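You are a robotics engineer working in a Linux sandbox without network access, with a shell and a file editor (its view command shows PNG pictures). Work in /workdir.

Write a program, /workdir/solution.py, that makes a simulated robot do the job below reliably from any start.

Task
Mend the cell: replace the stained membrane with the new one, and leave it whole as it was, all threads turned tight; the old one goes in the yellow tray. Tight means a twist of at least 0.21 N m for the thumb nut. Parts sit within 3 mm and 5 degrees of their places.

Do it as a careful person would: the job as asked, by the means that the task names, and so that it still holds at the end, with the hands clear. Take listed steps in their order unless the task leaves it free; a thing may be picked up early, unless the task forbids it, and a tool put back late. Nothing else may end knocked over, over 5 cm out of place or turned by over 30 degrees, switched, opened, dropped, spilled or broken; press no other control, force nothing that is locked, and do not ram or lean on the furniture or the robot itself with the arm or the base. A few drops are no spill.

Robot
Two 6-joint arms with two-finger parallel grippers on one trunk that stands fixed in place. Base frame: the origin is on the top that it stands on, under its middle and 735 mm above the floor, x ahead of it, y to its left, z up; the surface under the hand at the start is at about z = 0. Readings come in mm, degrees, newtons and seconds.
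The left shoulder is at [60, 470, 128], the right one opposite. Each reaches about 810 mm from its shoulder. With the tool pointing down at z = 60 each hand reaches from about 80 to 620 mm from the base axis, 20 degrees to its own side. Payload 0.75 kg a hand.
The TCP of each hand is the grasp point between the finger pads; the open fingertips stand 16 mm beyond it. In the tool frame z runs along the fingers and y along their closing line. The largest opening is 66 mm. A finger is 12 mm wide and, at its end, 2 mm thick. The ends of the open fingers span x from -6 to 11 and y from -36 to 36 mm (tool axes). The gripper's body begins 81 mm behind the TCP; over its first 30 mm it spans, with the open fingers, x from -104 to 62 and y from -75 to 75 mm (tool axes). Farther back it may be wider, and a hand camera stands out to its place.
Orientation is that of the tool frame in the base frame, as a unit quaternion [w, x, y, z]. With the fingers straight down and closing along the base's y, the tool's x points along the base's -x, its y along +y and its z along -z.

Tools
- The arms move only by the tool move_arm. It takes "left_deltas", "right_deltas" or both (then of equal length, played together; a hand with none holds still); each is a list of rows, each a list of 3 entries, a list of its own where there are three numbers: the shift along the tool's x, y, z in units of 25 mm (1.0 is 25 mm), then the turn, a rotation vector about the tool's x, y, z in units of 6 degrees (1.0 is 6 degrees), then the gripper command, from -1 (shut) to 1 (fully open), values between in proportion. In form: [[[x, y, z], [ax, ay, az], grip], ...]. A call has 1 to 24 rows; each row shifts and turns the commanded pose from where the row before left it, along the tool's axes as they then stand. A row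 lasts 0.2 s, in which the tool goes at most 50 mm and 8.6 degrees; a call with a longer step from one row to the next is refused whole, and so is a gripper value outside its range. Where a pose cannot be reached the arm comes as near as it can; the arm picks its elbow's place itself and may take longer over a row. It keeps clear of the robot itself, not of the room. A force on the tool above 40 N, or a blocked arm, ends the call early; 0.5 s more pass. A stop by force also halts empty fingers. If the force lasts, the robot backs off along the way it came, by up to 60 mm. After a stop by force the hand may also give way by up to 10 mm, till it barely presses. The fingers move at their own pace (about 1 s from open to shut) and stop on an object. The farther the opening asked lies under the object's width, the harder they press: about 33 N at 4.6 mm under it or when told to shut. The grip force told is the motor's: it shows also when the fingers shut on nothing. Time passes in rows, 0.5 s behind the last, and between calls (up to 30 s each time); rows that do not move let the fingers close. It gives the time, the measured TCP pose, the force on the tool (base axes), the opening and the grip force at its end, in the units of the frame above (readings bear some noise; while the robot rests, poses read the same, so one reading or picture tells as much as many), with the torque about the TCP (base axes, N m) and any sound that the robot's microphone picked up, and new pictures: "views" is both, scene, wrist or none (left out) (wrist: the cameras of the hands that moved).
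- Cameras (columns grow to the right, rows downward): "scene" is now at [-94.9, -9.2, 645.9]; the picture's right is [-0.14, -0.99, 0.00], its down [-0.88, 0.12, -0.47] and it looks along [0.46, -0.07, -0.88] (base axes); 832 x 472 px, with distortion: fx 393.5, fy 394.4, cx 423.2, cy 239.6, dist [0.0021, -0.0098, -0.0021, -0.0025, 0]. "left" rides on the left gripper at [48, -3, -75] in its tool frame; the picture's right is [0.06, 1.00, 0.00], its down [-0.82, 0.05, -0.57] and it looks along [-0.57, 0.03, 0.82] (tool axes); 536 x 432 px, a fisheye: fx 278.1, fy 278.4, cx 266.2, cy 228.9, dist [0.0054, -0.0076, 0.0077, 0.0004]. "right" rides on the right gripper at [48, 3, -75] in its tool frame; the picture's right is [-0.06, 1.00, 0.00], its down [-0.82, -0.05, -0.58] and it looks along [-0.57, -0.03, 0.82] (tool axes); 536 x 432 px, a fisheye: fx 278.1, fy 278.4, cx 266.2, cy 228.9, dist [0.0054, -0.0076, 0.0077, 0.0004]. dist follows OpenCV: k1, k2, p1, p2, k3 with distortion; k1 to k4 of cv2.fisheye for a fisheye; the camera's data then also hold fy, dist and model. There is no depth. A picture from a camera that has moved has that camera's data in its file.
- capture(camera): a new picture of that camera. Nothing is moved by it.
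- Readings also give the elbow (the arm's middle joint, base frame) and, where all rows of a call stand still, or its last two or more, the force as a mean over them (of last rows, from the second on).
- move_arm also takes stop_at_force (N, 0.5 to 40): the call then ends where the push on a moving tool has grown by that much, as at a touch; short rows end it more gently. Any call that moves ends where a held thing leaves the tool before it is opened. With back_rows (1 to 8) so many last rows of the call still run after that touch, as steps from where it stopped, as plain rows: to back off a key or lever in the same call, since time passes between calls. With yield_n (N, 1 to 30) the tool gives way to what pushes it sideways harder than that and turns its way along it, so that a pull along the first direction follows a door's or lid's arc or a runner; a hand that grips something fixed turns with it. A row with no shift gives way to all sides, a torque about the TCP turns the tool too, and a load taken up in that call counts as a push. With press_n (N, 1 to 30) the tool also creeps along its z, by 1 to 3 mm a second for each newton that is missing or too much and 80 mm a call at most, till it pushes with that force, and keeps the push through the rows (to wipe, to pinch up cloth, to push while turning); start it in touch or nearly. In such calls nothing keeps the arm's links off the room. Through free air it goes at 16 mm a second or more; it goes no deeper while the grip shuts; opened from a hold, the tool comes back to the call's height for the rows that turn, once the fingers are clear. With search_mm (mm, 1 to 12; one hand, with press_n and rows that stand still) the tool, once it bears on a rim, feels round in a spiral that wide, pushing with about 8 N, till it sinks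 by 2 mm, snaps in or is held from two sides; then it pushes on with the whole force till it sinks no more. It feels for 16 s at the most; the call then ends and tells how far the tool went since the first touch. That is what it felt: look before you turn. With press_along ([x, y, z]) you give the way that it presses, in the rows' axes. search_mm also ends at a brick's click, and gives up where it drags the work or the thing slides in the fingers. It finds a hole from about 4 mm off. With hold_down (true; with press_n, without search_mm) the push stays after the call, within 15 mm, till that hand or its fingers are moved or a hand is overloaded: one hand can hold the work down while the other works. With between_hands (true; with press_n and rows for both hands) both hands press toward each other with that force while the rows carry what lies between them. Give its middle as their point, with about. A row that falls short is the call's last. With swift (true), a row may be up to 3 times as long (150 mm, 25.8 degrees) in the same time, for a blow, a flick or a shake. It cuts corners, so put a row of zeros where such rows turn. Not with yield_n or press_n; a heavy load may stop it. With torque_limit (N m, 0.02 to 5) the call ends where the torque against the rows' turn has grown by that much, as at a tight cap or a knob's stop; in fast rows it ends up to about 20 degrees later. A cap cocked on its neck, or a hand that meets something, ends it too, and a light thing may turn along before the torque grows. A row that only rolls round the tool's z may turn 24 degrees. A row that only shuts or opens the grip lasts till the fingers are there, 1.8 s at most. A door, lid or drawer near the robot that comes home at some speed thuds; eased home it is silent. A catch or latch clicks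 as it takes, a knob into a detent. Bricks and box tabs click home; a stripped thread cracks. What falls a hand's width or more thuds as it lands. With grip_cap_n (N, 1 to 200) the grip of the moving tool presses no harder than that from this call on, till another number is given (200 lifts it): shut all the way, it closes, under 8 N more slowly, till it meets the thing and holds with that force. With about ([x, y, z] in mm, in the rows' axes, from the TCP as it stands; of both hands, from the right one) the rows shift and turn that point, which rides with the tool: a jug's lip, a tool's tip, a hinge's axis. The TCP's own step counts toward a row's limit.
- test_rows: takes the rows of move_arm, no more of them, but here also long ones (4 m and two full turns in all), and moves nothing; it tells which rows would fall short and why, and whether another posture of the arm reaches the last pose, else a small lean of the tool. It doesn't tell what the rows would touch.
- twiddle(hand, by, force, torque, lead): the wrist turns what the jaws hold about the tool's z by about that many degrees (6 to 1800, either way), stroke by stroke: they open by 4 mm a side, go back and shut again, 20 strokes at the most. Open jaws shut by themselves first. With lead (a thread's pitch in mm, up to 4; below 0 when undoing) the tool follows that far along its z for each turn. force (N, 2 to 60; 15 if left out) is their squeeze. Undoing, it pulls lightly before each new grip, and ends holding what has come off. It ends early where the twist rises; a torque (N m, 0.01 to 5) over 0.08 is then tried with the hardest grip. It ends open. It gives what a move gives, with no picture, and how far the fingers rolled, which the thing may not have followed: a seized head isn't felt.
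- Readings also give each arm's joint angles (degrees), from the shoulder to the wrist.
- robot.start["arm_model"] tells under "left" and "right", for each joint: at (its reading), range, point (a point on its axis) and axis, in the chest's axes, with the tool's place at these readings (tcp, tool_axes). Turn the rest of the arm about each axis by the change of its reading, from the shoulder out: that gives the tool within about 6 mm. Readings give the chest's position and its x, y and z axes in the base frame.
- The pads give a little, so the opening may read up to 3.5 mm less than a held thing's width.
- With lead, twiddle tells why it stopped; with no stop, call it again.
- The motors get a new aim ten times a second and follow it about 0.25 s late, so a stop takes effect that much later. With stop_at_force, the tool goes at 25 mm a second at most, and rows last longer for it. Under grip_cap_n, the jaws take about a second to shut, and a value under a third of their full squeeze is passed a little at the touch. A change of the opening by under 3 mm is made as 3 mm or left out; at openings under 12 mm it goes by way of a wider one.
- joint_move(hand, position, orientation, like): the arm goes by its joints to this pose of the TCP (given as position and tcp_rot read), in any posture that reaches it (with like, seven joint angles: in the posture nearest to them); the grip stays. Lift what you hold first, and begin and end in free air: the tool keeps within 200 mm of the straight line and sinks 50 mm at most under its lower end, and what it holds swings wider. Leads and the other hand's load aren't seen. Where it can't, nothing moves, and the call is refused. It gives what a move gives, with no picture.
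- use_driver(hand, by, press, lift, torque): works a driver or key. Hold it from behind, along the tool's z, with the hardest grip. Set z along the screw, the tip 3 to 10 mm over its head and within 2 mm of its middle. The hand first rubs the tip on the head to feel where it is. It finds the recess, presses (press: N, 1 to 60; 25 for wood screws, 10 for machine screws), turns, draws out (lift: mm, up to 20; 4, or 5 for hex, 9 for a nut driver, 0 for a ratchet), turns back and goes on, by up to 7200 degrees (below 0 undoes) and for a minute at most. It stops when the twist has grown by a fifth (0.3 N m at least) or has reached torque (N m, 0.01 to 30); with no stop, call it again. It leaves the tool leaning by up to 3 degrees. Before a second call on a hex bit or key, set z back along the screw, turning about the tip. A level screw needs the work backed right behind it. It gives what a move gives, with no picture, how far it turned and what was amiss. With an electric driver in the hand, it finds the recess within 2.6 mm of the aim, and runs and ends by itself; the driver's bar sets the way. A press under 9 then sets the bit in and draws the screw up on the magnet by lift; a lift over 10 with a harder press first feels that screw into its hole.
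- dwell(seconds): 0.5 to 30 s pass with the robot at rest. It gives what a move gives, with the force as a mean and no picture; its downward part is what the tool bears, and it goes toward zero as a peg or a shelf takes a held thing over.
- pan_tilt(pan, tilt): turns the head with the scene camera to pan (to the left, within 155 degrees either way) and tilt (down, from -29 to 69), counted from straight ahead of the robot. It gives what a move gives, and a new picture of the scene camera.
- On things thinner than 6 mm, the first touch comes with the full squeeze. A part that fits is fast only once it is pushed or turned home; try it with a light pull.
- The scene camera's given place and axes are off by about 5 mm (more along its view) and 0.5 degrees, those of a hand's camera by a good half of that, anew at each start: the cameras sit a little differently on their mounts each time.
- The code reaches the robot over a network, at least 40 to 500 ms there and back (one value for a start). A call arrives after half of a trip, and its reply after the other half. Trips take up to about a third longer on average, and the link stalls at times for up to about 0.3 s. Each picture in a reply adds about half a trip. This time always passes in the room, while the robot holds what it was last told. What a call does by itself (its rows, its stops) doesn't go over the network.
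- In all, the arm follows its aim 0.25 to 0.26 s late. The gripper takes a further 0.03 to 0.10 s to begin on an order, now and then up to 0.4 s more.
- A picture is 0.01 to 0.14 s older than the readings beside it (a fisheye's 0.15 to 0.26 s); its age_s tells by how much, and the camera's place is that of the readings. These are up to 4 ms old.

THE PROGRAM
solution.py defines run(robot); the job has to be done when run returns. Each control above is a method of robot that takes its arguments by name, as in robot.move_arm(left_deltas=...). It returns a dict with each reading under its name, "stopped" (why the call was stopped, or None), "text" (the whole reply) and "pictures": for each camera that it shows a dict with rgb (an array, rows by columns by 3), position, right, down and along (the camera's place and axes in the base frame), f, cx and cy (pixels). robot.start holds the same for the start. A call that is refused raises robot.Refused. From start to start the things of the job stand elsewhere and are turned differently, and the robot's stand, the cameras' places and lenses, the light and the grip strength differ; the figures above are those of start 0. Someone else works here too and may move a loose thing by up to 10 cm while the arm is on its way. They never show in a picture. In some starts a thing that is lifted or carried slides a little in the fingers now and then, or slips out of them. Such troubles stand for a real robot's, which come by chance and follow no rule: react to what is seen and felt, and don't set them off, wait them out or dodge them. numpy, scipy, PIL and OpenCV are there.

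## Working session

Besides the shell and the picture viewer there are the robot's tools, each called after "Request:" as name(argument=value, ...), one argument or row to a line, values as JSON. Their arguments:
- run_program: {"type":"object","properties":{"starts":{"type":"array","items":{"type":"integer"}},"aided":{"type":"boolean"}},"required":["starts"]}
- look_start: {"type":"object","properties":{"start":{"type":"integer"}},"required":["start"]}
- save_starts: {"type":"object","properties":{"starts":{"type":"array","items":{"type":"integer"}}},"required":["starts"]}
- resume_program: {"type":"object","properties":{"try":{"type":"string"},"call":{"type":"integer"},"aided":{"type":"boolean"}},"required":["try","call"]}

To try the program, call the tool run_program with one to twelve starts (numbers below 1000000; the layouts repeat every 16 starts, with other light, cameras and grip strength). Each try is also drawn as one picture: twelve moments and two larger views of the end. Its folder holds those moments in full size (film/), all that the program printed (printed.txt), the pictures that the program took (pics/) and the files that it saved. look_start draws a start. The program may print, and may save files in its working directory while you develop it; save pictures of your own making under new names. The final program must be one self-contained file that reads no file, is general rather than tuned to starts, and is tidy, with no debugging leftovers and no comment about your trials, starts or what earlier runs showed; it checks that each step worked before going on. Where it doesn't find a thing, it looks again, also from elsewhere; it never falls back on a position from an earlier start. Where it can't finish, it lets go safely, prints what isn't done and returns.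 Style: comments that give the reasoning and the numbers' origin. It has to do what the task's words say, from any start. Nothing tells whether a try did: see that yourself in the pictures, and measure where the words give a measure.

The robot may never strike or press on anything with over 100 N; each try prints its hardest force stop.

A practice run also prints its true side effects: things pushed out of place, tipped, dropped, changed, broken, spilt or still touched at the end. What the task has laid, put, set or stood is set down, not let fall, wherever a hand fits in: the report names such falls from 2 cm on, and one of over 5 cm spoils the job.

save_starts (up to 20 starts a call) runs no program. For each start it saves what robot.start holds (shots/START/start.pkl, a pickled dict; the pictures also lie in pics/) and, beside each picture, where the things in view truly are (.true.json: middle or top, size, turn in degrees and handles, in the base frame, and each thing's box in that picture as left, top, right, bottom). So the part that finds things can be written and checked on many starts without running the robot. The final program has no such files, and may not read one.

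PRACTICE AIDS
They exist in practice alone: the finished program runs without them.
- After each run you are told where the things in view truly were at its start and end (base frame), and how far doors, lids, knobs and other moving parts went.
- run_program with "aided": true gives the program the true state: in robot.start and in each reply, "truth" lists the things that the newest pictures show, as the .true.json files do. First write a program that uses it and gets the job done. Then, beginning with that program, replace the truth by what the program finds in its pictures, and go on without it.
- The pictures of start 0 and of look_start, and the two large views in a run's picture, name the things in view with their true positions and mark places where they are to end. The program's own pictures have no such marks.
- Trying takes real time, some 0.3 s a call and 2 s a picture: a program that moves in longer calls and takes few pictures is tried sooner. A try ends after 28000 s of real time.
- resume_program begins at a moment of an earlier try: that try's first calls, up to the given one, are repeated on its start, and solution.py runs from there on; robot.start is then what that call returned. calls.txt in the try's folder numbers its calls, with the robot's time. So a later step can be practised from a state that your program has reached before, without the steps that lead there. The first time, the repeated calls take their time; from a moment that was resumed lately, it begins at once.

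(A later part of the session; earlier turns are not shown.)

```bash
cd /workdir; ls runs | tail -20; ls runs/027_start5; cut -c1-260 runs/027_start5/log.txt | head -150
```

```text
015_start2
015_start3
015_start5
015_start6
015_start7
015_start8
016_start0
017_start1
017_start5
017_start9
018_start1
019_start1
020_start1
021_start1
022_start1
023_start1
024_start1
025_start5
026_start9
027_start5
calls.txt
film
film.png
log.pkl
log.txt
pics
printed.txt
solution.py
[100 0] RECOVER after 
[101 217]   jaws 48.6 -> 48.5 0.1 at [161.6 103.6 122.4] F [-0.2  2.2 -0.8] Mz -0.04
[104 220]     lies 22.9 [204.    70.73   0.  ] yaw 0.01 tilt [0. 0.] 180 true [202.0, 70.0] z0.0 yaw -56.0 tilt 180
[104 220]     lies 23.3 [204.19  70.45   0.  ] yaw 0.02 tilt [0. 0.] 180 true [202.0, 70.0] z0.0 yaw -56.0 tilt 180
[104 220]     lies 22.7 [203.85  70.98   0.  ] yaw 0.02 tilt [0. 0.] 180 true [202.0, 70.0] z0.0 yaw -56.0 tilt 180
[104 220]     lies 2.4 [231.45 -25.25   0.  ] yaw 163.76 tilt [0. 0.] 90 true [260.0, -67.0] z85.0 yaw -90.0 tilt 0
[104 220]     lies 18.4 [258.65 -61.82  85.  ] yaw 0.02 tilt [0. 0.] 0 true [260.0, -67.0] z85.0 yaw -90.0 tilt 0
[104 220]     lies 20.9 [260.24 -65.02  85.  ] yaw -0.01 tilt [0. 0.] 0 true [260.0, -67.0] z85.0 yaw -90.0 tilt 0
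[104 220]     lies 10.4 [254.69 -51.78  95.5 ] yaw 0.00 tilt [0. 0.] 0 true [260.0, -67.0] z85.0 yaw -90.0 tilt 0
[104 220]     lies 10.6 [249.37 -37.59  95.5 ] yaw 0.11 tilt [0. 0.] 0 true [260.0, -67.0] z85.0 yaw -90.0 tilt 0
[104 220]     lies 10.3 [253.16 -46.5   95.5 ] yaw 0.01 tilt [0. 0.] 0 true [260.0, -67.0] z85.0 yaw -90.0 tilt 0
[106 248]     lies 23.0 [203.98  70.67   0.  ] yaw 0.01 tilt [0. 0.] 180 true [202.0, 70.0] z0.0 yaw -56.0 tilt 180
[106 248]     lies 23.0 [204.04  70.56   0.  ] yaw -0.00 tilt [0. 0.] 180 true [202.0, 70.0] z0.0 yaw -56.0 tilt 180
[106 248]     lies 3.9 [251.23  41.35   0.  ] yaw -114.82 tilt [0. 0.] 46 true [202.0, 70.0] z0.0 yaw -56.0 tilt 180
[106 248]     lies 23.0 [204.01  70.49   0.  ] yaw -0.02 tilt [0. 0.] 180 true [202.0, 70.0] z0.0 yaw -56.0 tilt 180
[106 248]     lies 20.7 [260.17 -64.    85.  ] yaw 0.03 tilt [0. 0.] 0 true [260.0, -67.0] z85.0 yaw -90.0 tilt 0
[106 248]     lies 23.3 [261.16 -67.61  85.  ] yaw -0.00 tilt [0. 0.] 0 true [260.0, -67.0] z85.0 yaw -90.0 tilt 0
[106 248]     lies 9.0 [257.39 -51.1   95.5 ] yaw -0.01 tilt [0. 0.] 0 true [260.0, -67.0] z85.0 yaw -90.0 tilt 0
[106 248]     lies 7.7 [253.71 -34.15  95.5 ] yaw -69.70 tilt [0. 0.] 46 true [260.0, -67.0] z85.0 yaw -90.0 tilt 0
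[106 248]   drag first thumb nut 180 [204.01  70.49   0.  ] yaw 89.68 tilt [0. 0.]
[107 271]     play 9 [204.1  72.8  51.2] axis [-0.  0. -1.] q [ 70.  20.  98.   0.  63. -20.] F [-0.8  1.9 10. ] open 13.5
[108 274]     play 12 [204.9  72.4  50.5] axis [ 0. -0. -1.] q [ 70.  20.  98.   0.  63. -20.] F [-5.3 15.1 14.9] open 12.9
[109 276] STOPPED stopped in row 4 (left hand): the force on the tool passed its limit at 44 N (the readings are from after the stop); the commanded pose is now the measured one
[109 276] PRINT Trouble stopped in row 4 (left hand): the force on the tool passed its limit at 44 N (the readings are from after the stop); the commanded pose is now the measured one
[109 276] RECOVER after 
[110 277]   jaws 25.5 -> 25.4 0.1 at [203.1  72.4  50.6] F [ 0.  -2.7  2.2] Mz 0.12
[113 282]     lies 22.5 [203.9   70.63   0.  ] yaw 0.01 tilt [0. 0.] 180 true [202.0, 70.0] z0.0 yaw -56.0 tilt 180
[113 282]     lies 4.4 [250.21  41.12   0.  ] yaw 0.00 tilt [0. 0.] 180 true [202.0, 70.0] z0.0 yaw -56.0 tilt 180
[113 282]     lies 22.5 [203.94  70.46   0.  ] yaw -0.02 tilt [0. 0.] 180 true [202.0, 70.0] z0.0 yaw -56.0 tilt 180
[113 282]     lies 3.5 [242.68  38.36   0.  ] yaw 43.58 tilt [0. 0.] 46 true [202.0, 70.0] z0.0 yaw -56.0 tilt 180
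[113 282]     lies 21.9 [260.33 -64.69  85.  ] yaw 0.02 tilt [0. 0.] 0 true [260.0, -67.0] z85.0 yaw -90.0 tilt 0
[113 282]     lies 24.3 [261.12 -67.54  85.  ] yaw -0.01 tilt [0. 0.] 0 true [260.0, -67.0] z85.0 yaw -90.0 tilt 0
[113 282]     lies 2.5 [296.01 -17.66  85.  ] yaw -136.11 tilt [0. 0.] 46 true [260.0, -67.0] z85.0 yaw -90.0 tilt 0
[113 282]     lies 10.1 [257.76 -55.17  95.5 ] yaw -0.03 tilt [0. 0.] 0 true [260.0, -67.0] z85.0 yaw -90.0 tilt 0
[113 282]     lies 8.0 [254.89 -39.08  95.5 ] yaw 0.14 tilt [0. 0.] 0 true [260.0, -67.0] z85.0 yaw -90.0 tilt 0
[115 303]     lies 24.7 [204.11  70.59   0.  ] yaw 0.00 tilt [0. 0.] 180 true [202.0, 70.0] z0.0 yaw -56.0 tilt 180
[115 303]     lies 24.6 [204.15  70.48   0.  ] yaw -0.01 tilt [0. 0.] 180 true [202.0, 70.0] z0.0 yaw -56.0 tilt 180
[115 303]     lies 3.6 [237.44  41.81   0.  ] yaw -173.10 tilt [0. 0.] 90 true [202.0, 70.0] z0.0 yaw -56.0 tilt 180
[115 303]     lies 24.6 [204.12  70.39   0.  ] yaw -0.03 tilt [0. 0.] 180 true [202.0, 70.0] z0.0 yaw -56.0 tilt 180
[115 303]     lies 22.8 [261.62 -67.65  85.  ] yaw -0.05 tilt [0. 0.] 0 true [260.0, -67.0] z85.0 yaw -90.0 tilt 0
[115 303]     lies 7.5 [257.86 -56.81  85.  ] yaw -78.34 tilt [0. 0.] 46 true [260.0, -67.0] z85.0 yaw -90.0 tilt 0
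[115 303]     lies 7.2 [256.44 -44.96  95.5 ] yaw 0.13 tilt [0. 0.] 0 true [260.0, -67.0] z85.0 yaw -90.0 tilt 0
[115 303]     lies 6.5 [252.56 -32.35  95.5 ] yaw 0.19 tilt [0. 0.] 0 true [260.0, -67.0] z85.0 yaw -90.0 tilt 0
[115 303]   drag first thumb nut 180 [204.11  70.59   0.  ] yaw 89.68 tilt [0. 0.]
[116 322]     play 8 [200.9  70.6  35.3] axis [-0.01  0.01 -1.  ] q [ 70.  22.  99.   1.  61. -21.] F [-1.5  2.   3.9] open 13.9
[117 325]     play 12 [201.4  68.5  35.1] axis [-0.01 -0.01 -1.  ] q [ 70.  22.  99.   1.  60. -20.] F [-1.6  1.5  8.2] open 13.5
[118 329]     play 12 [201.4  68.6  35.1] axis [-0.  0. -1.] q [ 70.  22.  99.   0.  61. -20.] F [-2.7 -1.   5. ] open 13.5
[119 332]     play 12 [201.6  68.9  34.9] axis [-0. -0. -1.] q [ 70.  22.  99.   0.  61. -20.] F [-2.2 -2.3  1. ] open 13.5
[119 332]   settle False 3 err [2.5 1.6 3.6] [ 0.  -0.1  0.5] trim [ 4.   2.5 -2.5] [ 0.5 -0.1  0.6]
[120 337]     play 21 [174.4  81.4  34.7] axis [ 0.02 -0.03 -1.  ] q [ 74.  18. 106.  -1.  56. -14.] F [ 6.  -7.1  8.4] open 14.5
[121 339]     play 7 [177.9  83.6  63.4] axis [ 0.02 -0.02 -1.  ] q [ 73.  15. 104.  -0.  61. -14.] F [-1.9 -1.1 -5.4] open 13.9
[123 342]     lies 25.2 [175.42  82.7    0.  ] yaw 0.02 tilt [0. 0.] 180 true [178.0, 79.0] z0.0 yaw -53.0 tilt 180
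[123 342]     lies 2.0 [246.83  49.3    0.  ] yaw -7.92 tilt [0. 0.] 90 true [178.0, 79.0] z0.0 yaw -53.0 tilt 180
[123 342]     lies 25.0 [175.39  82.87   0.  ] yaw 0.04 tilt [0. 0.] 180 true [178.0, 79.0] z0.0 yaw -53.0 tilt 180
[123 342]     lies 2.1 [237.64  -1.42   0.  ] yaw 179.38 tilt [0. 0.] 90 true [260.0, -67.0] z85.0 yaw -90.0 tilt 0
[123 342]     lies 20.7 [259.46 -63.22  85.  ] yaw 0.02 tilt [0. 0.] 0 true [260.0, -67.0] z85.0 yaw -90.0 tilt 0
[123 342]     lies 22.9 [260.61 -65.72  85.  ] yaw -0.01 tilt [0. 0.] 0 true [260.0, -67.0] z85.0 yaw -90.0 tilt 0
[123 342]     lies 5.5 [251.94 -46.41  85.  ] yaw 69.46 tilt [0. 0.] 90 true [260.0, -67.0] z85.0 yaw -90.0 tilt 0
[123 342]     lies 12.0 [254.16 -47.51  95.5 ] yaw 0.02 tilt [0. 0.] 0 true [260.0, -67.0] z85.0 yaw -90.0 tilt 0
[123 342]     lies 10.8 [252.34 -42.8   95.5 ] yaw 0.07 tilt [0. 0.] 0 true [260.0, -67.0] z85.0 yaw -90.0 tilt 0
[123 342]     lies 11.7 [249.44 -36.19  95.5 ] yaw 0.11 tilt [0. 0.] 0 true [260.0, -67.0] z85.0 yaw -90.0 tilt 0
[123 342]     lies 11.8 [255.3  -50.09  95.5 ] yaw -0.04 tilt [0. 0.] 0 true [260.0, -67.0] z85.0 yaw -90.0 tilt 0
[125 364]     lies 23.0 [175.23  82.44   0.  ] yaw 0.01 tilt [0. 0.] 180 true [178.0, 79.0] z0.0 yaw -53.0 tilt 180
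[125 364]     lies 5.0 [242.98  25.15   0.  ] yaw -148.91 tilt [0. 0.] 90 true [178.0, 79.0] z0.0 yaw -53.0 tilt 180
[125 364]     lies 2.7 [237.21  57.04   0.  ] yaw -155.72 tilt [0. 0.] 90 true [178.0, 79.0] z0.0 yaw -53.0 tilt 180
[125 364]     lies 3.2 [254.13  38.05   0.  ] yaw 112.96 tilt [0. 0.] 90 true [178.0, 79.0] z0.0 yaw -53.0 tilt 180
[125 364]     lies 6.0 [254.4  -45.18  85.  ] yaw -57.64 tilt [0. 0.] 46 true [260.0, -67.0] z85.0 yaw -90.0 tilt 0
[125 364]     lies 22.3 [260.44 -64.51  85.  ] yaw -0.03 tilt [0. 0.] 0 true [260.0, -67.0] z85.0 yaw -90.0 tilt 0
[125 364]     lies 23.4 [261.02 -65.89  85.  ] yaw -0.03 tilt [0. 0.] 0 true [260.0, -67.0] z85.0 yaw -90.0 tilt 0
[125 364]     lies 11.9 [255.06 -47.24  95.5 ] yaw 0.06 tilt [0. 0.] 0 true [260.0, -67.0] z85.0 yaw -90.0 tilt 0
[125 364]     lies 8.8 [249.95 -32.28  95.5 ] yaw 0.13 tilt [0. 0.] 0 true [260.0, -67.0] z85.0 yaw -90.0 tilt 0
[125 364]     lies 11.1 [254.68 -45.08  95.5 ] yaw 0.09 tilt [0. 0.] 0 true [260.0, -67.0] z85.0 yaw -90.0 tilt 0
[125 364]   drag first thumb nut 180 [175.23  82.44   0.  ] yaw 89.68 tilt [0. 0.]
[126 386]     play 9 [179.9  88.   40.8] axis [ 0.    0.01 -1.  ] q [ 72.  18. 104.   0.  60. -16.] F [ 0.7 -1.   3.4] open 14.2
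[127 389]     play 12 [180.5  85.1  34.8] axis [ 0.  0. -1.] q [ 72.  19. 104.   0.  59. -17.] F [ 1.2 -1.9 -1.6] open 14.2
[128 392]     play 12 [174.6  84.3  37.4] axis [-0.01  0.01 -1.  ] q [ 73.  19. 104.   0.  60. -17.] F [ 0.3 -1.6 -2.1] open 14.2
[129 395]     play 12 [175.1  83.3  37.9] axis [ 0.  0. -1.] q [ 73.  18. 104.   0.  59. -17.] F [-0.8  1.1 -1.5] open 14.2
[129 395]   settle True 3 err [ 0.1 -0.9  0.6] [-0.2  0.   0.1] trim [-0.5 -0.9  1.4] [-0.  -0.1  0. ]
[130 399]     play 14 [167.   81.4  34.7] axis [ 0.01 -0.02 -1.  ] q [ 74.  18. 106.  -0.  56. -15.] F [ 4.7 -4.4  5.3] open 14.9
[131 401]     play 6 [165.1  80.6  66.7] axis [ 0.02 -0.02 -1.  ] q [ 75.  15. 103.  -0.  62. -15.] F [-0.3  0.1 -6. ] open 14.2
[133 403]     lies 26.3 [165.98  84.31   0.  ] yaw 0.02 tilt [0. 0.] 180 true [165.0, 83.0] z0.0 yaw -53.0 tilt 180
[133 403]     lies 2.7 [237.87 -22.97   0.  ] yaw 48.87 tilt [0. 0.] 46 true [260.0, -67.0] z85.0 yaw -90.0 tilt 0
[133 403]     lies 2.7 [259.47  80.98   0.  ] yaw -102.25 tilt [0. 0.] 90 true [165.0, 83.0] z0.0 yaw -53.0 tilt 180
[133 403]     lies 3.0 [231.8 -26.4   0. ] yaw 12.24 tilt [0. 0.] 90 true [260.0, -67.0] z85.0 yaw -90.0 tilt 0
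[133 403]     lies 18.7 [259.09 -62.43  85.  ] yaw 0.03 tilt [0. 0.] 0 true [260.0, -67.0] z85.0 yaw -90.0 tilt 0
[133 403]     lies 20.2 [260.51 -65.3   85.  ] yaw -0.00 tilt [0. 0.] 0 true [260.0, -67.0] z85.0 yaw -90.0 tilt 0
[133 403]     lies 4.2 [252.85 -46.74  85.  ] yaw 150.33 tilt [0. 0.] 90 true [260.0, -67.0] z85.0 yaw -90.0 tilt 0
[133 403]     lies 10.2 [254.34 -49.71  95.5 ] yaw 0.01 tilt [0. 0.] 0 true [260.0, -67.0] z85.0 yaw -90.0 tilt 0
[133 403]     lies 11.0 [249.53 -37.31  95.5 ] yaw 0.12 tilt [0. 0.] 0 true [260.0, -67.0] z85.0 yaw -90.0 tilt 0
[133 403]     lies 9.4 [253.36 -46.17  95.5 ] yaw 0.03 tilt [0. 0.] 0 true [260.0, -67.0] z85.0 yaw -90.0 tilt 0
[133 403]     lies 11.2 [250.34 -38.99  95.5 ] yaw 0.09 tilt [0. 0.] 0 true [260.0, -67.0] z85.0 yaw -90.0 tilt 0
[135 427]     lies 25.2 [166.26  83.61   0.  ] yaw 0.03 tilt [0. 0.] 180 true [165.0, 83.0] z0.0 yaw -53.0 tilt 180
[135 427]     lies 25.2 [166.25  83.76   0.  ] yaw 0.05 tilt [0. 0.] 180 true [165.0, 83.0] z0.0 yaw -53.0 tilt 180
[135 427]     lies 2.2 [232.64  28.82   0.  ] yaw -172.91 tilt [0. 0.] 90 true [165.0, 83.0] z0.0 yaw -53.0 tilt 180
[135 427]     lies 2.8 [236.29 -14.39   0.  ] yaw -16.83 tilt [0. 0.] 46 true [260.0, -67.0] z85.0 yaw -90.0 tilt 0
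[135 427]     lies 6.9 [252.33 -43.94  85.  ] yaw -57.41 tilt [0. 0.] 46 true [260.0, -67.0] z85.0 yaw -90.0 tilt 0
[135 427]     lies 24.4 [260.48 -65.13  85.  ] yaw -0.03 tilt [0. 0.] 0 true [260.0, -67.0] z85.0 yaw -90.0 tilt 0
[135 427]     lies 4.9 [250.7  -46.42  85.  ] yaw 82.21 tilt [0. 0.] 90 true [260.0, -67.0] z85.0 yaw -90.0 tilt 0
[135 427]     lies 10.8 [254.3  -49.85  95.5 ] yaw 0.01 tilt [0. 0.] 0 true [260.0, -67.0] z85.0 yaw -90.0 tilt 0
[135 427]     lies 9.9 [246.61 -28.4   95.5 ] yaw 0.09 tilt [0. 0.] 0 true [260.0, -67.0] z85.0 yaw -90.0 tilt 0
[135 427]     lies 10.9 [249.21 -35.44  95.5 ] yaw 0.10 tilt [0. 0.] 0 true [260.0, -67.0] z85.0 yaw -90.0 tilt 0
[135 427]     lies 12.4 [254.03 -46.71  95.5 ] yaw -0.03 tilt [0. 0.] 0 true [260.0, -67.0] z85.0 yaw -90.0 tilt 0
[135 427]   turn_over 180 [166.26  83.61   0.  ] yaw 89.68 tilt [0. 0.]
[136 452]     play 1 [166.7 113.  123.8] axis [-0.    0.01 -1.  ] q [ 73.   7. 103.   0.  73.  -1.] F [-1.2  1.8  0.4] open 49.5
[136 452]   roll -16 -> 0.7 at [166.7 113.  123.8] F [-1.2  1.8  0.4] Mz -0.11 open 49.5
[137 455]     play 10 [167.2  82.6  61.6] axis [ 0.  0. -1.] q [ 74.  16. 103.   0.  63. -15.] F [ 0.9 -1.8  3.2] open 49.5
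[138 455]   look thing OK q 0.69 n 72 chi 1 [ 1.1  0.9 -1.5] [ 0.1 -0.6  0. ] [167.2  84.6  18.5]
[139 458]     play 6 [167.3  83.5  20.7] axis [ 0.    0.01 -1.  ] q [ 74.  20. 106.   0.  56. -15.] F [ 0.3 -1.6  3.2] open 49.5
[140 461]     play 12 [167.4  80.6  18.9] axis [ 0.  0. -1.] q [ 74.  20. 105.   0.  56. -15.] F [-0.4 -1.9 -0.9] open 49.5
[140 461]   settle True 1 err [-0.3  1.  -0.4] [-0.1  0.1 -0.1] trim [-0.5 -0.9  1.4] [-0.  -0.1  0. ]
[141 463]     play 2 [167.6  80.3  18.9] axis [ 0. -0. -1.] q [ 74.  20. 105.   0.  56. -15.] F [ 0.6 -2.6 -0.2] open 26.7
[141 463]   jaws 0 -> 26.7 33.5 at [167.6  80.3  18.9] F [ 0.6 -2.6 -0.2] Mz -0.01
[142 466]     play 12 [166.3  79.5 130.9] axis [ 0.   -0.01 -1.  ] q [ 74.  11.  95.   0.  75. -15.] F [-0.2  0.  -5.3] open 26.7
[143 467]     play 1 [166.7  79.2 131.9] axis [ 0.   -0.01 -1.  ] q [74. 11. 95.  0. 75. -1.] F [ 0.  -2.7 -4.2] open 26.7
[143 467]   roll -15 -> 0.8 at [166.7  79.2 131.9] F [ 0.  -2.7 -4.2] Mz -0.1 open 26.7
[144 470]     play 12 [145.2  67.5  37.1] axis [ 0.    0.01 -1.  ] q [ 78.  20. 102.   0.  60. -57.] F [ 0.6 -1.   3.2] open 26.7
[145 473]     play 12 [145.7  66.8  23.1] axis [ 0.01 -0.   -1.  ] q [ 78.  21. 103.  -0.  57. -57.] F [ 1.4 -6.5 -3.3] open 26.7
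[145 473]   settle True 1 err [-0.3 -0.1  1.8] [-0.   0.3  0.1] trim [-0.5 -0.9  1.4] [-0.  -0.1  0. ]
[146 477]     play 12 [145.9  66.5  18.6] axis [ 0.01 -0.   -1.  ] q [ 78.  22. 103.  -0.  56. -57.] F [-1.4  2.3 -0.4] open 26.7
[147 478]     play 2 [146.   65.9  18.9] axis [ 0.01 -0.01 -1.  ] q [ 78.  22. 103.   0.  56. -57.] F [ 0.  -0.1  0.1] open 49.5
[147 478]   jaws 50 -> 49.5 0.1 at [146.   65.9  18.9] F [ 0.  -0.1  0.1] Mz -0.04
[148 480]     play 7 [145.   66.4  71.5] axis [ 0.   -0.01 -1.  ] q [ 78.  16. 100.   0.  65. -57.] F [-0.3  0.7 -4.7] open 49.5
[150 483]     lies 25.8 [147.42  68.37   0.  ] yaw 0.02 tilt [0. 0.] 180 true [146.0, 68.0] z0.0 yaw -98.0 tilt 180
[150 483]     lies 3.9 [251.25  46.64   0.  ] yaw -137.12 tilt [0. 0.] 46 true [146.0, 68.0] z0.0 yaw -98.0 tilt 180
[150 483]     lies 6.2 [248.51  49.12   0.  ] yaw -98.23 tilt [0. 0.] 46 true [146.0, 68.0] z0.0 yaw -98.0 tilt 180
[150 483]     lies 4.4 [ 80.31 143.44   0.  ] yaw 141.42 tilt [0. 0.] 46 true [146.0, 68.0] z0.0 yaw -98.0 tilt 180
[152 495]     lies 22.8 [148.03  68.4    0.  ] yaw 0.02 tilt [0. 0.] 180 true [146.0, 68.0] z0.0 yaw -98.0 tilt 180
[152 495]     lies 4.8 [240.03  38.51   0.  ] yaw 14.05 tilt [0. 0.] 90 true [146.0, 68.0] z0.0 yaw -98.0 tilt 180
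[152 495]     lies 1.5 [237.02  45.41   0.  ] yaw 178.69 tilt [0. 0.] 90 true [146.0, 68.0] z0.0 yaw -98.0 tilt 180
[152 495]     lies 22.4 [148.11  68.51   0.  ] yaw 0.05 tilt [0. 0.] 180 true [146.0, 68.0] z0.0 yaw -98.0 tilt 180
[152 495]   turn_over 180 [148.03  68.4    0.  ] yaw -135.18 tilt [0. 0.]
[153 504]     play 3 [163.9  87.4 126.1] axis [ 0.    0.01 -1.  ] q [74. 10. 97.  0. 74. -1.] F [0.3 0.6 1.9] open 49.5
[153 504]   roll -60 -> 0.7 at [163.9  87.4 126.1] F [0.3 0.6 1.9] Mz -0.08 open 49.5
[154 509]     play 21 [171.8  96.2  43.4] axis [-0.42 -0.39 -0.82] q [ 56.  14. 118.  46.  53.  72.] F [ 4.7 -7.1 -4.1] open 49.5
[155 509]   look thing OK q 0.73 n 72 chi 1 [-0.8 -0.9 -2.3] [0.  1.1 0. ] [149.   68.6  19.1]
[156 512]     play 6 [160.1  79.1  21.7] axis [-0.41 -0.41 -0.82] q [ 59.  18. 117.  50.  48.  69.] F [-8.4 27.  15.9] open 49.5
[157 515]     play 12 [160.3  78.6  21.2] axis [-0.4  -0.42 -0.81] q [ 59.  18. 118.  51.  48.  68.] F [-5.1 17.9 10.9] open 49.5
[158 516] STOPPED stopped in row 3 (left hand): the force on the tool passed its limit at 45 N (the readings are from after the stop); the commanded pose is now the measured one
[158 516] PRINT Trouble stopped in row 3 (left hand): the force on the tool passed its limit at 45 N (the readings are from after the stop); the commanded pose is now the measured one
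[158 516] RECOVER after 
[159 518]   jaws 61.5 -> 61.7 0.0 at [160.4  78.7  21.5] F [-1.4  2.1  0.9] Mz 0.26
[161 526] TEXT left hand out of reach, approached as far as the arm can: row 11 (row 11: joint 6 at its end (1 is at the shoulder); short by 1.0 mm and 6.0 degrees)
[162 527] TEXT left hand out of reach, approached as far as the arm can: row 1 (row 1: joint 6 at its end (1 is at the shoulder); short by 2.0 mm and 6.0 degrees)
[163 527]     lies 22.3 [149.52  67.74   0.  ] yaw -0.01 tilt [0. 0.] 180 true [146.0, 68.0] z0.0 yaw -98.0 tilt 180
[163 527]     lies 3.3 [247.39  68.38   0.  ] yaw -90.55 tilt [0. 0.] 90 true [146.0, 68.0] z0.0 yaw -98.0 tilt 180
[163 527]     lies 5.5 [245.61  34.2    0.  ] yaw 164.50 tilt [0. 0.] 90 true [260.0, -67.0] z85.0 yaw -90.0 tilt 0
[163 527]     lies 3.6 [237.7  24.1   0. ] yaw 171.47 tilt [0. 0.] 90 true [260.0, -67.0] z85.0 yaw -90.0 tilt 0
[163 527]     lies 3.4 [137.6  191.52  24.  ] yaw 140.07 tilt [0. 0.] 46 true [146.0, 68.0] z0.0 yaw -98.0 tilt 180
[165 543]   roll 52 -> -0.4 at [154.7  83.6 117.9] F [-4.   8.5 -0.3] Mz 0.19 open 65.7
[168 550]     lies 22.2 [148.9   67.87   0.  ] yaw 0.00 tilt [0. 0.] 180 true [146.0, 68.0] z0.0 yaw -98.0 tilt 180
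```

```bash
cd /workdir; ls runs/027_start5/pics | head -80 | tr '\n' ' '; ls runs/027_start5/film; sed -n 150,175p runs/027_start5/calls.txt | cut -c1-200
```

```text
129_left.json 129_left.png 133_left.json 133_left.png 136_left.json 136_left.png 144_left.json 144_left.png 147_left.json 147_left.png 157_left.json 157_left.png 160_left.json 160_left.png 169_left.json 169_left.png 172_left.json 172_left.png 176_left.json 176_left.png 189_left.json 189_left.png 191_left.json 191_left.png 195_left.json 195_left.png 203_left.json 203_left.png 209_left.json 209_left.png 212_left.json 212_left.png 222_left.json 222_left.png 00_214s.png
01_248s.png
02_303s.png
03_322s.png
04_342s.png
05_386s.png
06_427s.png
07_477s.png
08_504s.png
09_542s.png
10_606s.png
11_611s.png
150 483.2 s capture
151 494.6 s move_arm
152 494.8 s capture
153 504.1 s move_arm
154 509.1 s move_arm
155 509.3 s capture
156 511.8 s move_arm
157 514.9 s move_arm
158 516.3 s move_arm
159 517.7 s move_arm
160 521.8 s move_arm
161 525.7 s move_arm
162 526.7 s move_arm
163 527.0 s capture
164 541.8 s move_arm
165 543.2 s move_arm
166 548.7 s move_arm
167 549.9 s move_arm
168 550.2 s capture
169 561.3 s move_arm
170 563.9 s move_arm
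171 564.1 s capture
172 566.4 s move_arm
173 569.6 s move_arm
174 573.0 s move_arm
175 576.2 s move_arm
```

View /workdir/runs/027_start5/film.png

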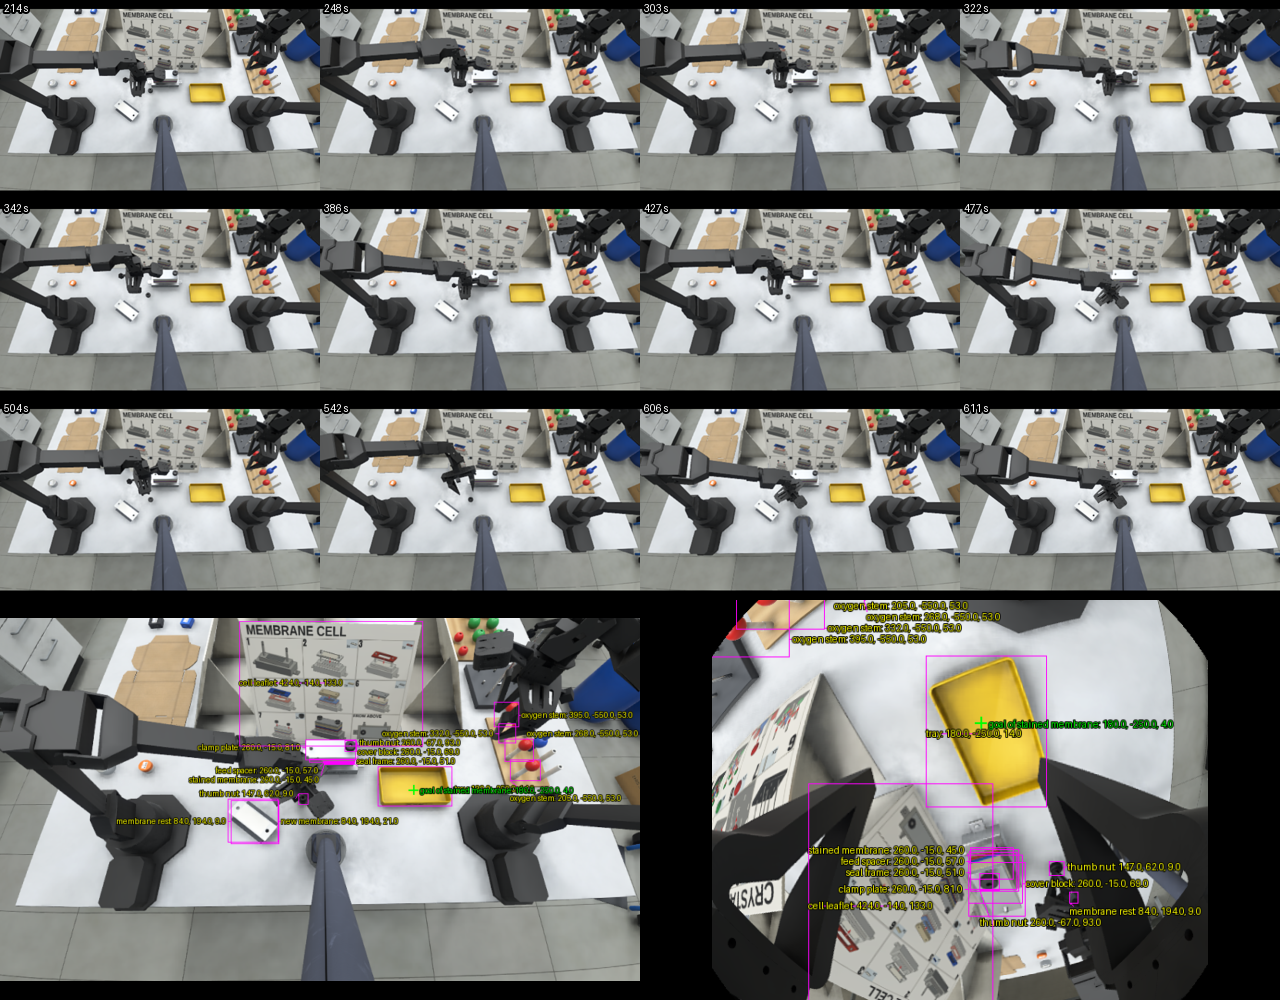

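```bash
cd /workdir; grep -h "TEXT" runs/*/log.txt | sed 's/^\[[0-9 ]*\] //; s/[0-9.]\+/N/g' | sort | uniq -c | sort -rn | head -20; grep -l "out of reach" runs/*/log.txt; sed -n 150,200p runs/027_start5/log.txt | cut -c1-220 | grep -v lies
```

```text
     18 TEXT right hand out of reach, approached as far as the arm can: row N (row N: the arm would meet the robot's body; short by N mm and N degrees)
     15 TEXT right hand would fall short: row N, N, N (row N: the arm would meet the robot's body; short by N mm and N degrees; no clear posture reaches the last pose from here)
     14 TEXT right hand would fall short: row N, N, N, N (row N: the arm would meet the robot's body; short by N mm and N degrees; no clear posture reaches the last pose from here)
      5 TEXT right hand would fall short: row N, N, N, N, N (row N: the arm would meet the robot's body; short by N mm and N degrees; no clear posture reaches the last pose from here)
      5 TEXT heard: thud
      4 TEXT right hand would fall short: row N, N (row N: the arm would meet the robot's body; short by N mm and N degrees; no clear posture reaches the last pose from here)
      4 TEXT left hand out of reach, approached as far as the arm can: row N (row N: joint N at its end (N is at the shoulder); short by N mm and N degrees)
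      3 TEXT right hand would fall short: row N, N, N, N, N, N, N, N, N, N, N, N, N, N, N (row N: joint N at its end (N is at the shoulder); short by N mm and N degrees; no clear posture reaches the l
      2 TEXT right hand would fall short: row N, N, N, N, N, N, N, N (row N: the arm would meet the robot's body; short by N mm and N degrees; no clear posture reaches the last pose from here)
      1 TEXT right hand would fall short: row N, N, N, N, N, N, N, N, N, N, N, N, N, N (row N: joint N at its end (N is at the shoulder); short by N mm and N degrees; no clear posture reaches the last 
      1 TEXT right hand would fall short: row N, N, N, N, N, N, N (row N: the arm would meet the robot's body; short by N mm and N degrees; no clear posture reaches the last pose from here)
      1 TEXT right hand would fall short: row N, N, N, N, N, N (row N: the arm would meet the robot's body; short by N mm and N degrees; no clear posture reaches the last pose from here; it does with th
      1 TEXT right hand would fall short: row N, N, N, N, N (row N: the arm would meet the robot's body; short by N mm and N degrees; no clear posture reaches the last pose from here; it does with the t
      1 TEXT right hand would fall short: row N, N (row N: the arm would meet the robot's body; short by N mm and N degrees; no clear posture reaches the last pose from here; it does with the tool turned by
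      1 TEXT right hand out of reach, approached as far as the arm can: row N (row N: the arm can't take that pose from this posture; short by N mm and N degrees)
runs/015_start0/log.txt
runs/020_start1/log.txt
runs/027_start5/log.txt
[168 550]   turn_over 180 [148.9   67.87   0.  ] yaw 44.82 tilt [0. 0.]
[169 561]     play 8 [158.8  79.2 124. ] axis [-0.08 -0.47 -0.88] q [ 68.  -2. 118.  22.  42.   2.] F [-0.4 -0.2 -2.6] open 49.5
[169 561]   roll 172 -> -1.8 at [158.8  79.2 124. ] F [-0.4 -0.2 -2.6] Mz 0.02 open 49.5
[170 564]     play 9 [148.4  27.8  54. ] axis [-0.27  0.11 -0.96] q [73. 32. 80. 14. 81. -3.] F [-2.7 10.6  0.1] open 49.5
[171 564]   look thing OK q 0.75 n 56 chi 0 [-0.3  0.7 -1.7] [-0.8 -0.1  0. ] [148.7  68.6  18.7]
[172 566]     play 5 [146.4  24.6  34.6] axis [-0.26  0.07 -0.96] q [73. 32. 84. 14. 75. -4.] F [ 1.5 -2.2 18.1] open 49.5
[173 570]     play 12 [147.5  24.5  32.9] axis [-0.25  0.06 -0.97] q [73. 32. 84. 14. 73. -4.] F [ 0.8  0.6 22.1] open 49.5
[174 573]     play 13 [150.   14.9  31.9] axis [-0.25  0.09 -0.97] q [73. 34. 80. 13. 77.  1.] F [-4.  14.3 26.7] open 49.5
[175 576]     play 12 [150.4  14.1  31.8] axis [-0.24  0.09 -0.97] q [73. 35. 79. 13. 77.  1.] F [-5.2 18.3 24.4] open 49.5
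[176 579]     play 12 [150.4  13.5  31.7] axis [-0.24  0.09 -0.97] q [73. 35. 79. 13. 77.  1.] F [-3.8 13.6 25.3] open 49.5
[176 579]   settle False 4 err [  6.2  61.1 -17.2] [ 19.4  24.1 100.3] trim [-4.3 -3.6 -4.7] [ 0.5 -0.1 -0.4]
[177 581]     play 2 [150.5  13.5  31.7] axis [-0.24  0.09 -0.97] q [73. 35. 79. 13. 77.  1.] F [-2.7 10.3 25.6] open 0.0
[177 581]   jaws 0 -> 0.0 23.7 at [150.5  13.5  31.7] F [-2.7 10.3 25.6] Mz 1.17
[177 581] PRINT Trouble the fingers have missed the first thumb nut
[179 588] TEXT left hand out of reach, approached as far as the arm can: row 2 (row 2: joint 6 at its end (1 is at the shoulder); short by 4.0 mm and 5.0 degrees)
[180 588]   spot first thumb nut 0.69 (0.17) [148.7  68.   -3.3] yaw -0.0 z 0 true [146.0, 68.0] z0.0 yaw -98.0 tilt 180
[180 588]   look thing OK q 0.75 n 49 chi 2 [ 0.7  0.3 -1.1] [ 0.1  0.  -0. ] [149.1  68.3  -0.3]
[180 588]   drag first thumb nut 180 [149.13  68.32   0.  ] yaw 37.44 tilt [0. 0.]
[181 592] TEXT left hand out of reach, approached as far as the arm can: row 1 (row 1: joint 6 at its end (1 is at the shoulder); short by 3.0 mm and 6.0 degrees)
[181 592]     play 15 [141.3  94.9 115.4] axis [-0.02 -0.47 -0.88] q [  73.   -5.  124.   15.   37. -175.] F [1.  2.4 0.2] open 14.2
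[182 595]     play 8 [140.   94.7 115.2] axis [-0.02 -0.47 -0.88] q [ 73.  -5. 124.  16.  37.  -0.] F [0.5 2.7 0.7] open 14.2
[182 595]   roll -175 -> 0.4 at [140.   94.7 115.2] F [0.5 2.7 0.7] Mz -0.05 open 14.2
[183 600]     play 20 [150.   68.9  34.3] axis [ 0.01  0.02 -1.  ] q [ 77.  20. 102.  -0.  60. -65.] F [ 0.4  3.6 28.5] open 13.9
[184 603]     play 12 [150.7  64.4  33.9] axis [ 0.01 -0.02 -1.  ] q [ 77.  20. 102.  -0.  58. -65.] F [ 0.4  2.7 27.8] open 13.9
[185 606]     play 12 [150.3  64.6  34.1] axis [ 0.01 -0.01 -1.  ] q [ 77.  20. 102.   0.  58. -65.] F [ 0.3  0.6 14.5] open 14.9
[186 609]     play 12 [149.8  67.1  34.3] axis [-0.  0. -1.] q [ 77.  20. 102.   0.  59. -65.] F [ 1.6 -5.3 13.9] open 14.9
[186 609]   settle False 3 err [-0.7  1.2  4.2] [-0.1 -0.   0.1] trim [-4.3 -3.6 -4.7] [ 0.5 -0.1 -0.4]
[187 611] STOPPED stopped in row 6 (left hand): the force on the tool passed its limit at 46 N (the readings are from after the stop); the commanded pose is now the measured one
[187 611] EXC self.fetch(thing)
  File "solution.py", line 1320, in fetch
    take(arm, thing)
    ~~~~^^^^^^^^^^^^
  File "solution.py", line 1286, in take_from_table
    self.drag(arm, thing)
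    ~~~~~~~~~^^^^^^^^^^^^
  File "solution.py", line 1790, in <lambda>
    f=getattr(cls,name); setattr(cls,name,lambda s,*a,**k:g(f,s,*a,**k))
                                                          ~^^^^^^^^^^^^
  File "solution.py", line 1936, in _
    try: f(s,arm,thing)
         ~^^^^^^^^^^^^^
  File "solution.py", line 1279, in drag
    arm.go(G, T @ inv(thing.T) @ G, step=4, rest=3)
    ~~~~~~^^^^^^^^^^^^^^^^^^^^^^^^^^^^^^^^^^^^^^^^^
  File "solution.py", line 843, in go
    self.play(poses[1:] + poses[-1:] * rest)
    ~~~~~~~~~^^^^^^^^^^^^^^^^^^^^^^^^^^^^^^^
```

```bash
cd /workdir; grep -n -B6 -A8 "out of reach" runs/015_start0/log.txt | cut -c1-230; cat runs/015_start0/printed.txt | tail; grep -n "out of reach" -A3 runs/020_start1/log.txt | head -20 | cut -c1-250
```

```text
203-[293 661]   look thing OK q 0.91 n 110 chi 0 [ 0.  0. -0.] [-0.  -0.1 -0. ] [240.1 -58.6  -0. ]
204-[295 666]   look thing OK q 0.91 n 88 chi 0 [0.  0.6 0. ] [0. 0. 0.] [239.5 -58.5   0. ]
205-[297 669]   look thing OK q 0.90 n 88 chi 0 [-0.3  0.2  0.1] [ 0.   0.  -0.1] [239.3 -58.8   0.1]
206-[305 694]   settle False 7 err [ 7.1 -4.8 -5. ] [-0.3  0.1 -0.1] trim [  6.  -6. -14.] [-1.7  0.7 -1.9]
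207-[305 694] PRINT Trouble while trying to put on the new membrane: the fingers do not get down beside the new membrane.
208-[305 694] RECOVER after 
209:[306 696] TEXT right hand out of reach, approached as far as the arm can: row 1 (row 1: the arm can't take that pose from this posture; short by 0.0 mm and 3.0 degrees)
210-[306 696]   jaws 66 -> 65.5 0.0 at [229.5 -56.1  22.8] F [-1.9 -3.   0.6] Mz -0.01
211-[309 702]   spot new membrane 0.76 (0.00) [239.5 -56.2  -0.1] yaw 89.1 z 0 true [241.0, -57.0] z0.0 yaw -91.0 tilt 0
212-[309 702]   look thing OK q 0.90 n 88 chi 0 [-0. -0.  0.] [ 0.  -0.1 -0. ] [239.5 -56.2   0. ]
213-[311 707]   look thing OK q 0.91 n 88 chi 0 [-0.4  0.2 -0. ] [ 0.   0.1 -0. ] [239.3 -56.6  -0. ]
214-[312 710] STOPPED stopped in row 3 (right hand): the force on the tool passed its limit at 45 N (the readings are from after the stop); the commanded pose is now the measured one
215-[312 710] PRINT Trouble while trying to put on the new membrane: stopped in row 3 (right hand): the force on the tool passed its limit at 45 N (the readings are from after the stop); the commanded pose is now the measured one.
216-[312 710] RECOVER after 
217-[313 711]   jaws 66 -> 65.5 0.1 at [242.8 -69.7  45.1] F [0.5 1.1 0.2] Mz -0.06
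[289 654] Trouble while trying to put on the new membrane: the new membrane has been moved.
[305 694] Trouble while trying to put on the new membrane: the fingers do not get down beside the new membrane.
[312 710] Trouble while trying to put on the new membrane: stopped in row 3 (right hand): the force on the tool passed its limit at 45 N (the readings are from after the stop); the commanded pose is now the measured one.
[319 723] Trouble while trying to put on the new membrane: stopped in row 4 (right hand): the force on the tool passed its limit at 43 N (the readings are from after the stop); the commanded pose is now the measured one.
[326 736] Trouble while trying to put on the new membrane: stopped in row 3 (right hand): the force on the tool passed its limit at 46 N (the readings are from after the stop); the commanded pose is now the measured one.
[333 750] Trouble while trying to put on the new membrane: stopped in row 4 (right hand): the force on the tool passed its limit at 44 N (the readings are from after the stop); the commanded pose is now the measured one.
[340 762] Trouble while trying to put on the new membrane: stopped in row 3 (right hand): the force on the tool passed its limit at 46 N (the readings are from after the stop); the commanded pose is now the measured one.
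[349 778] Trouble while trying to put on the new membrane: stopped in row 2 (right hand): the force on the tool passed its limit at 51 N (the readings are from after the stop); the commanded pose is now the measured one.
[354 788] Not done: put on the new membrane; put on the seal frame; put on the feed spacer; put on the cover block; put on the clamp plate; screw on the first thumb nut; screw on the second thumb nut; tighten the first thumb nut; tighten the second thumb nut; see that the stained membrane is still in the tray; take the hands away.
20:[187 384] TEXT right hand out of reach, approached as far as the arm can: row 10 (row 10: the arm would meet the robot's body; short by 26.0 mm and 0.0 degrees)
21-[187 384]     play 16 [ 31.3 -97.9 127.5] axis [ 0.01 -0.01 -1.  ] q [ 94.   5. 103.   1.  72. -18.] F [2.2 8.8 0. ] open 26.4
22:[188 385] TEXT right hand out of reach, approached as far as the arm can: row 1 (row 1: the arm would meet the robot's body; short by 8.0 mm and 1.0 degrees)
23-[188 385]     play 12 [ 31.2 -98.  127.5] axis [ 0.01 -0.01 -1.  ] q [ 94.   5. 103.   1.  72. -18.] F [1.3 5.7 0.5] open 26.4
24:[189 386] TEXT right hand out of reach, approached as far as the arm can: row 1 (row 1: the arm would meet the robot's body; short by 8.0 mm and 0.0 degrees)
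25-[189 386]     play 13 [ 31.2 -98.  127.5] axis [ 0.01 -0.01 -1.  ] q [ 94.   5. 103.   1.  72. -18.] F [2.5 5.  1.1] open 26.4
26:[190 387] TEXT right hand out of reach, approached as far as the arm can: row 2 (row 2: the arm would meet the robot's body; short by 8.0 mm and 1.0 degrees)
27-[190 387]     play 12 [ 31.1 -98.  127.6] axis [ 0.01 -0.   -1.  ] q [ 94.   5. 103.   1.  72. -18.] F [ 2.7  5.2 -0.6] open 26.4
28-[190 387]   settle False 3 err [  -0.2    2.9 -104.4] [0.  0.6 0.7] trim [ -3.6   5.6 -14. ] [0.3 1.8 1.3]
29:[191 388] TEXT right hand out of reach, approached as far as the arm can: row 1 (row 1: the arm would meet the robot's body; short by 9.0 mm and 0.0 degrees)
30-[191 388]     play 12 [ 31.1 -98.  127.6] axis [ 0.01 -0.   -1.  ] q [ 94.   5. 103.   1.  72. -18.] F [1.6 5.  0.4] open 26.4
31-[192 391]     play 2 [ 31.1 -98.8 127.7] axis [ 0.01 -0.01 -1.  ] q [ 94.   5. 103.   1.  72. -18.] F [-0.4 -3.3 -1.3] open 50.4
32-[192 391]   jaws 50 -> 50.4 0.0 at [ 31.1 -98.8 127.7] F [-0.4 -3.3 -1.3] Mz 0.01
--
65:[216 457] TEXT right hand out of reach, approached as far as the arm can: row 6 (row 6: the arm would meet the robot's body; short by 7.0 mm and 0.0 degrees)
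66-[216 457]     play 6 [  25.6 -104.7  140.8] axis [-0. -0. -1.] q [ 95.   3. 103.   2.  74. -25.] F [ 0.  -0.6  4.8] open 50.1
67:[217 458] TEXT right hand out of reach, approached as far as the arm can: row 1 (row 1: the arm would meet the robot's body; short by 7.0 mm and 1.0 degrees)
68-[217 458]     play 12 [  25.9 -104.9  140.5] axis [-0.   -0.01 -1.  ] q [ 95.   3. 103.   2.  74. -26.] F [ 1.6 -1.2  3.9] open 50.1
69:[218 459] TEXT right hand out of reach, approached as far as the arm can: row 2 (row 2: the arm would meet the robot's body; short by 7.0 mm and 1.0 degrees)
70-[218 459]     play 12 [  26.2 -105.1  139.2] axis [-0. -0. -1.] q [ 95.   3. 103.   2.  74. -25.] F [-0.3  0.8  3.6] open 50.1
```

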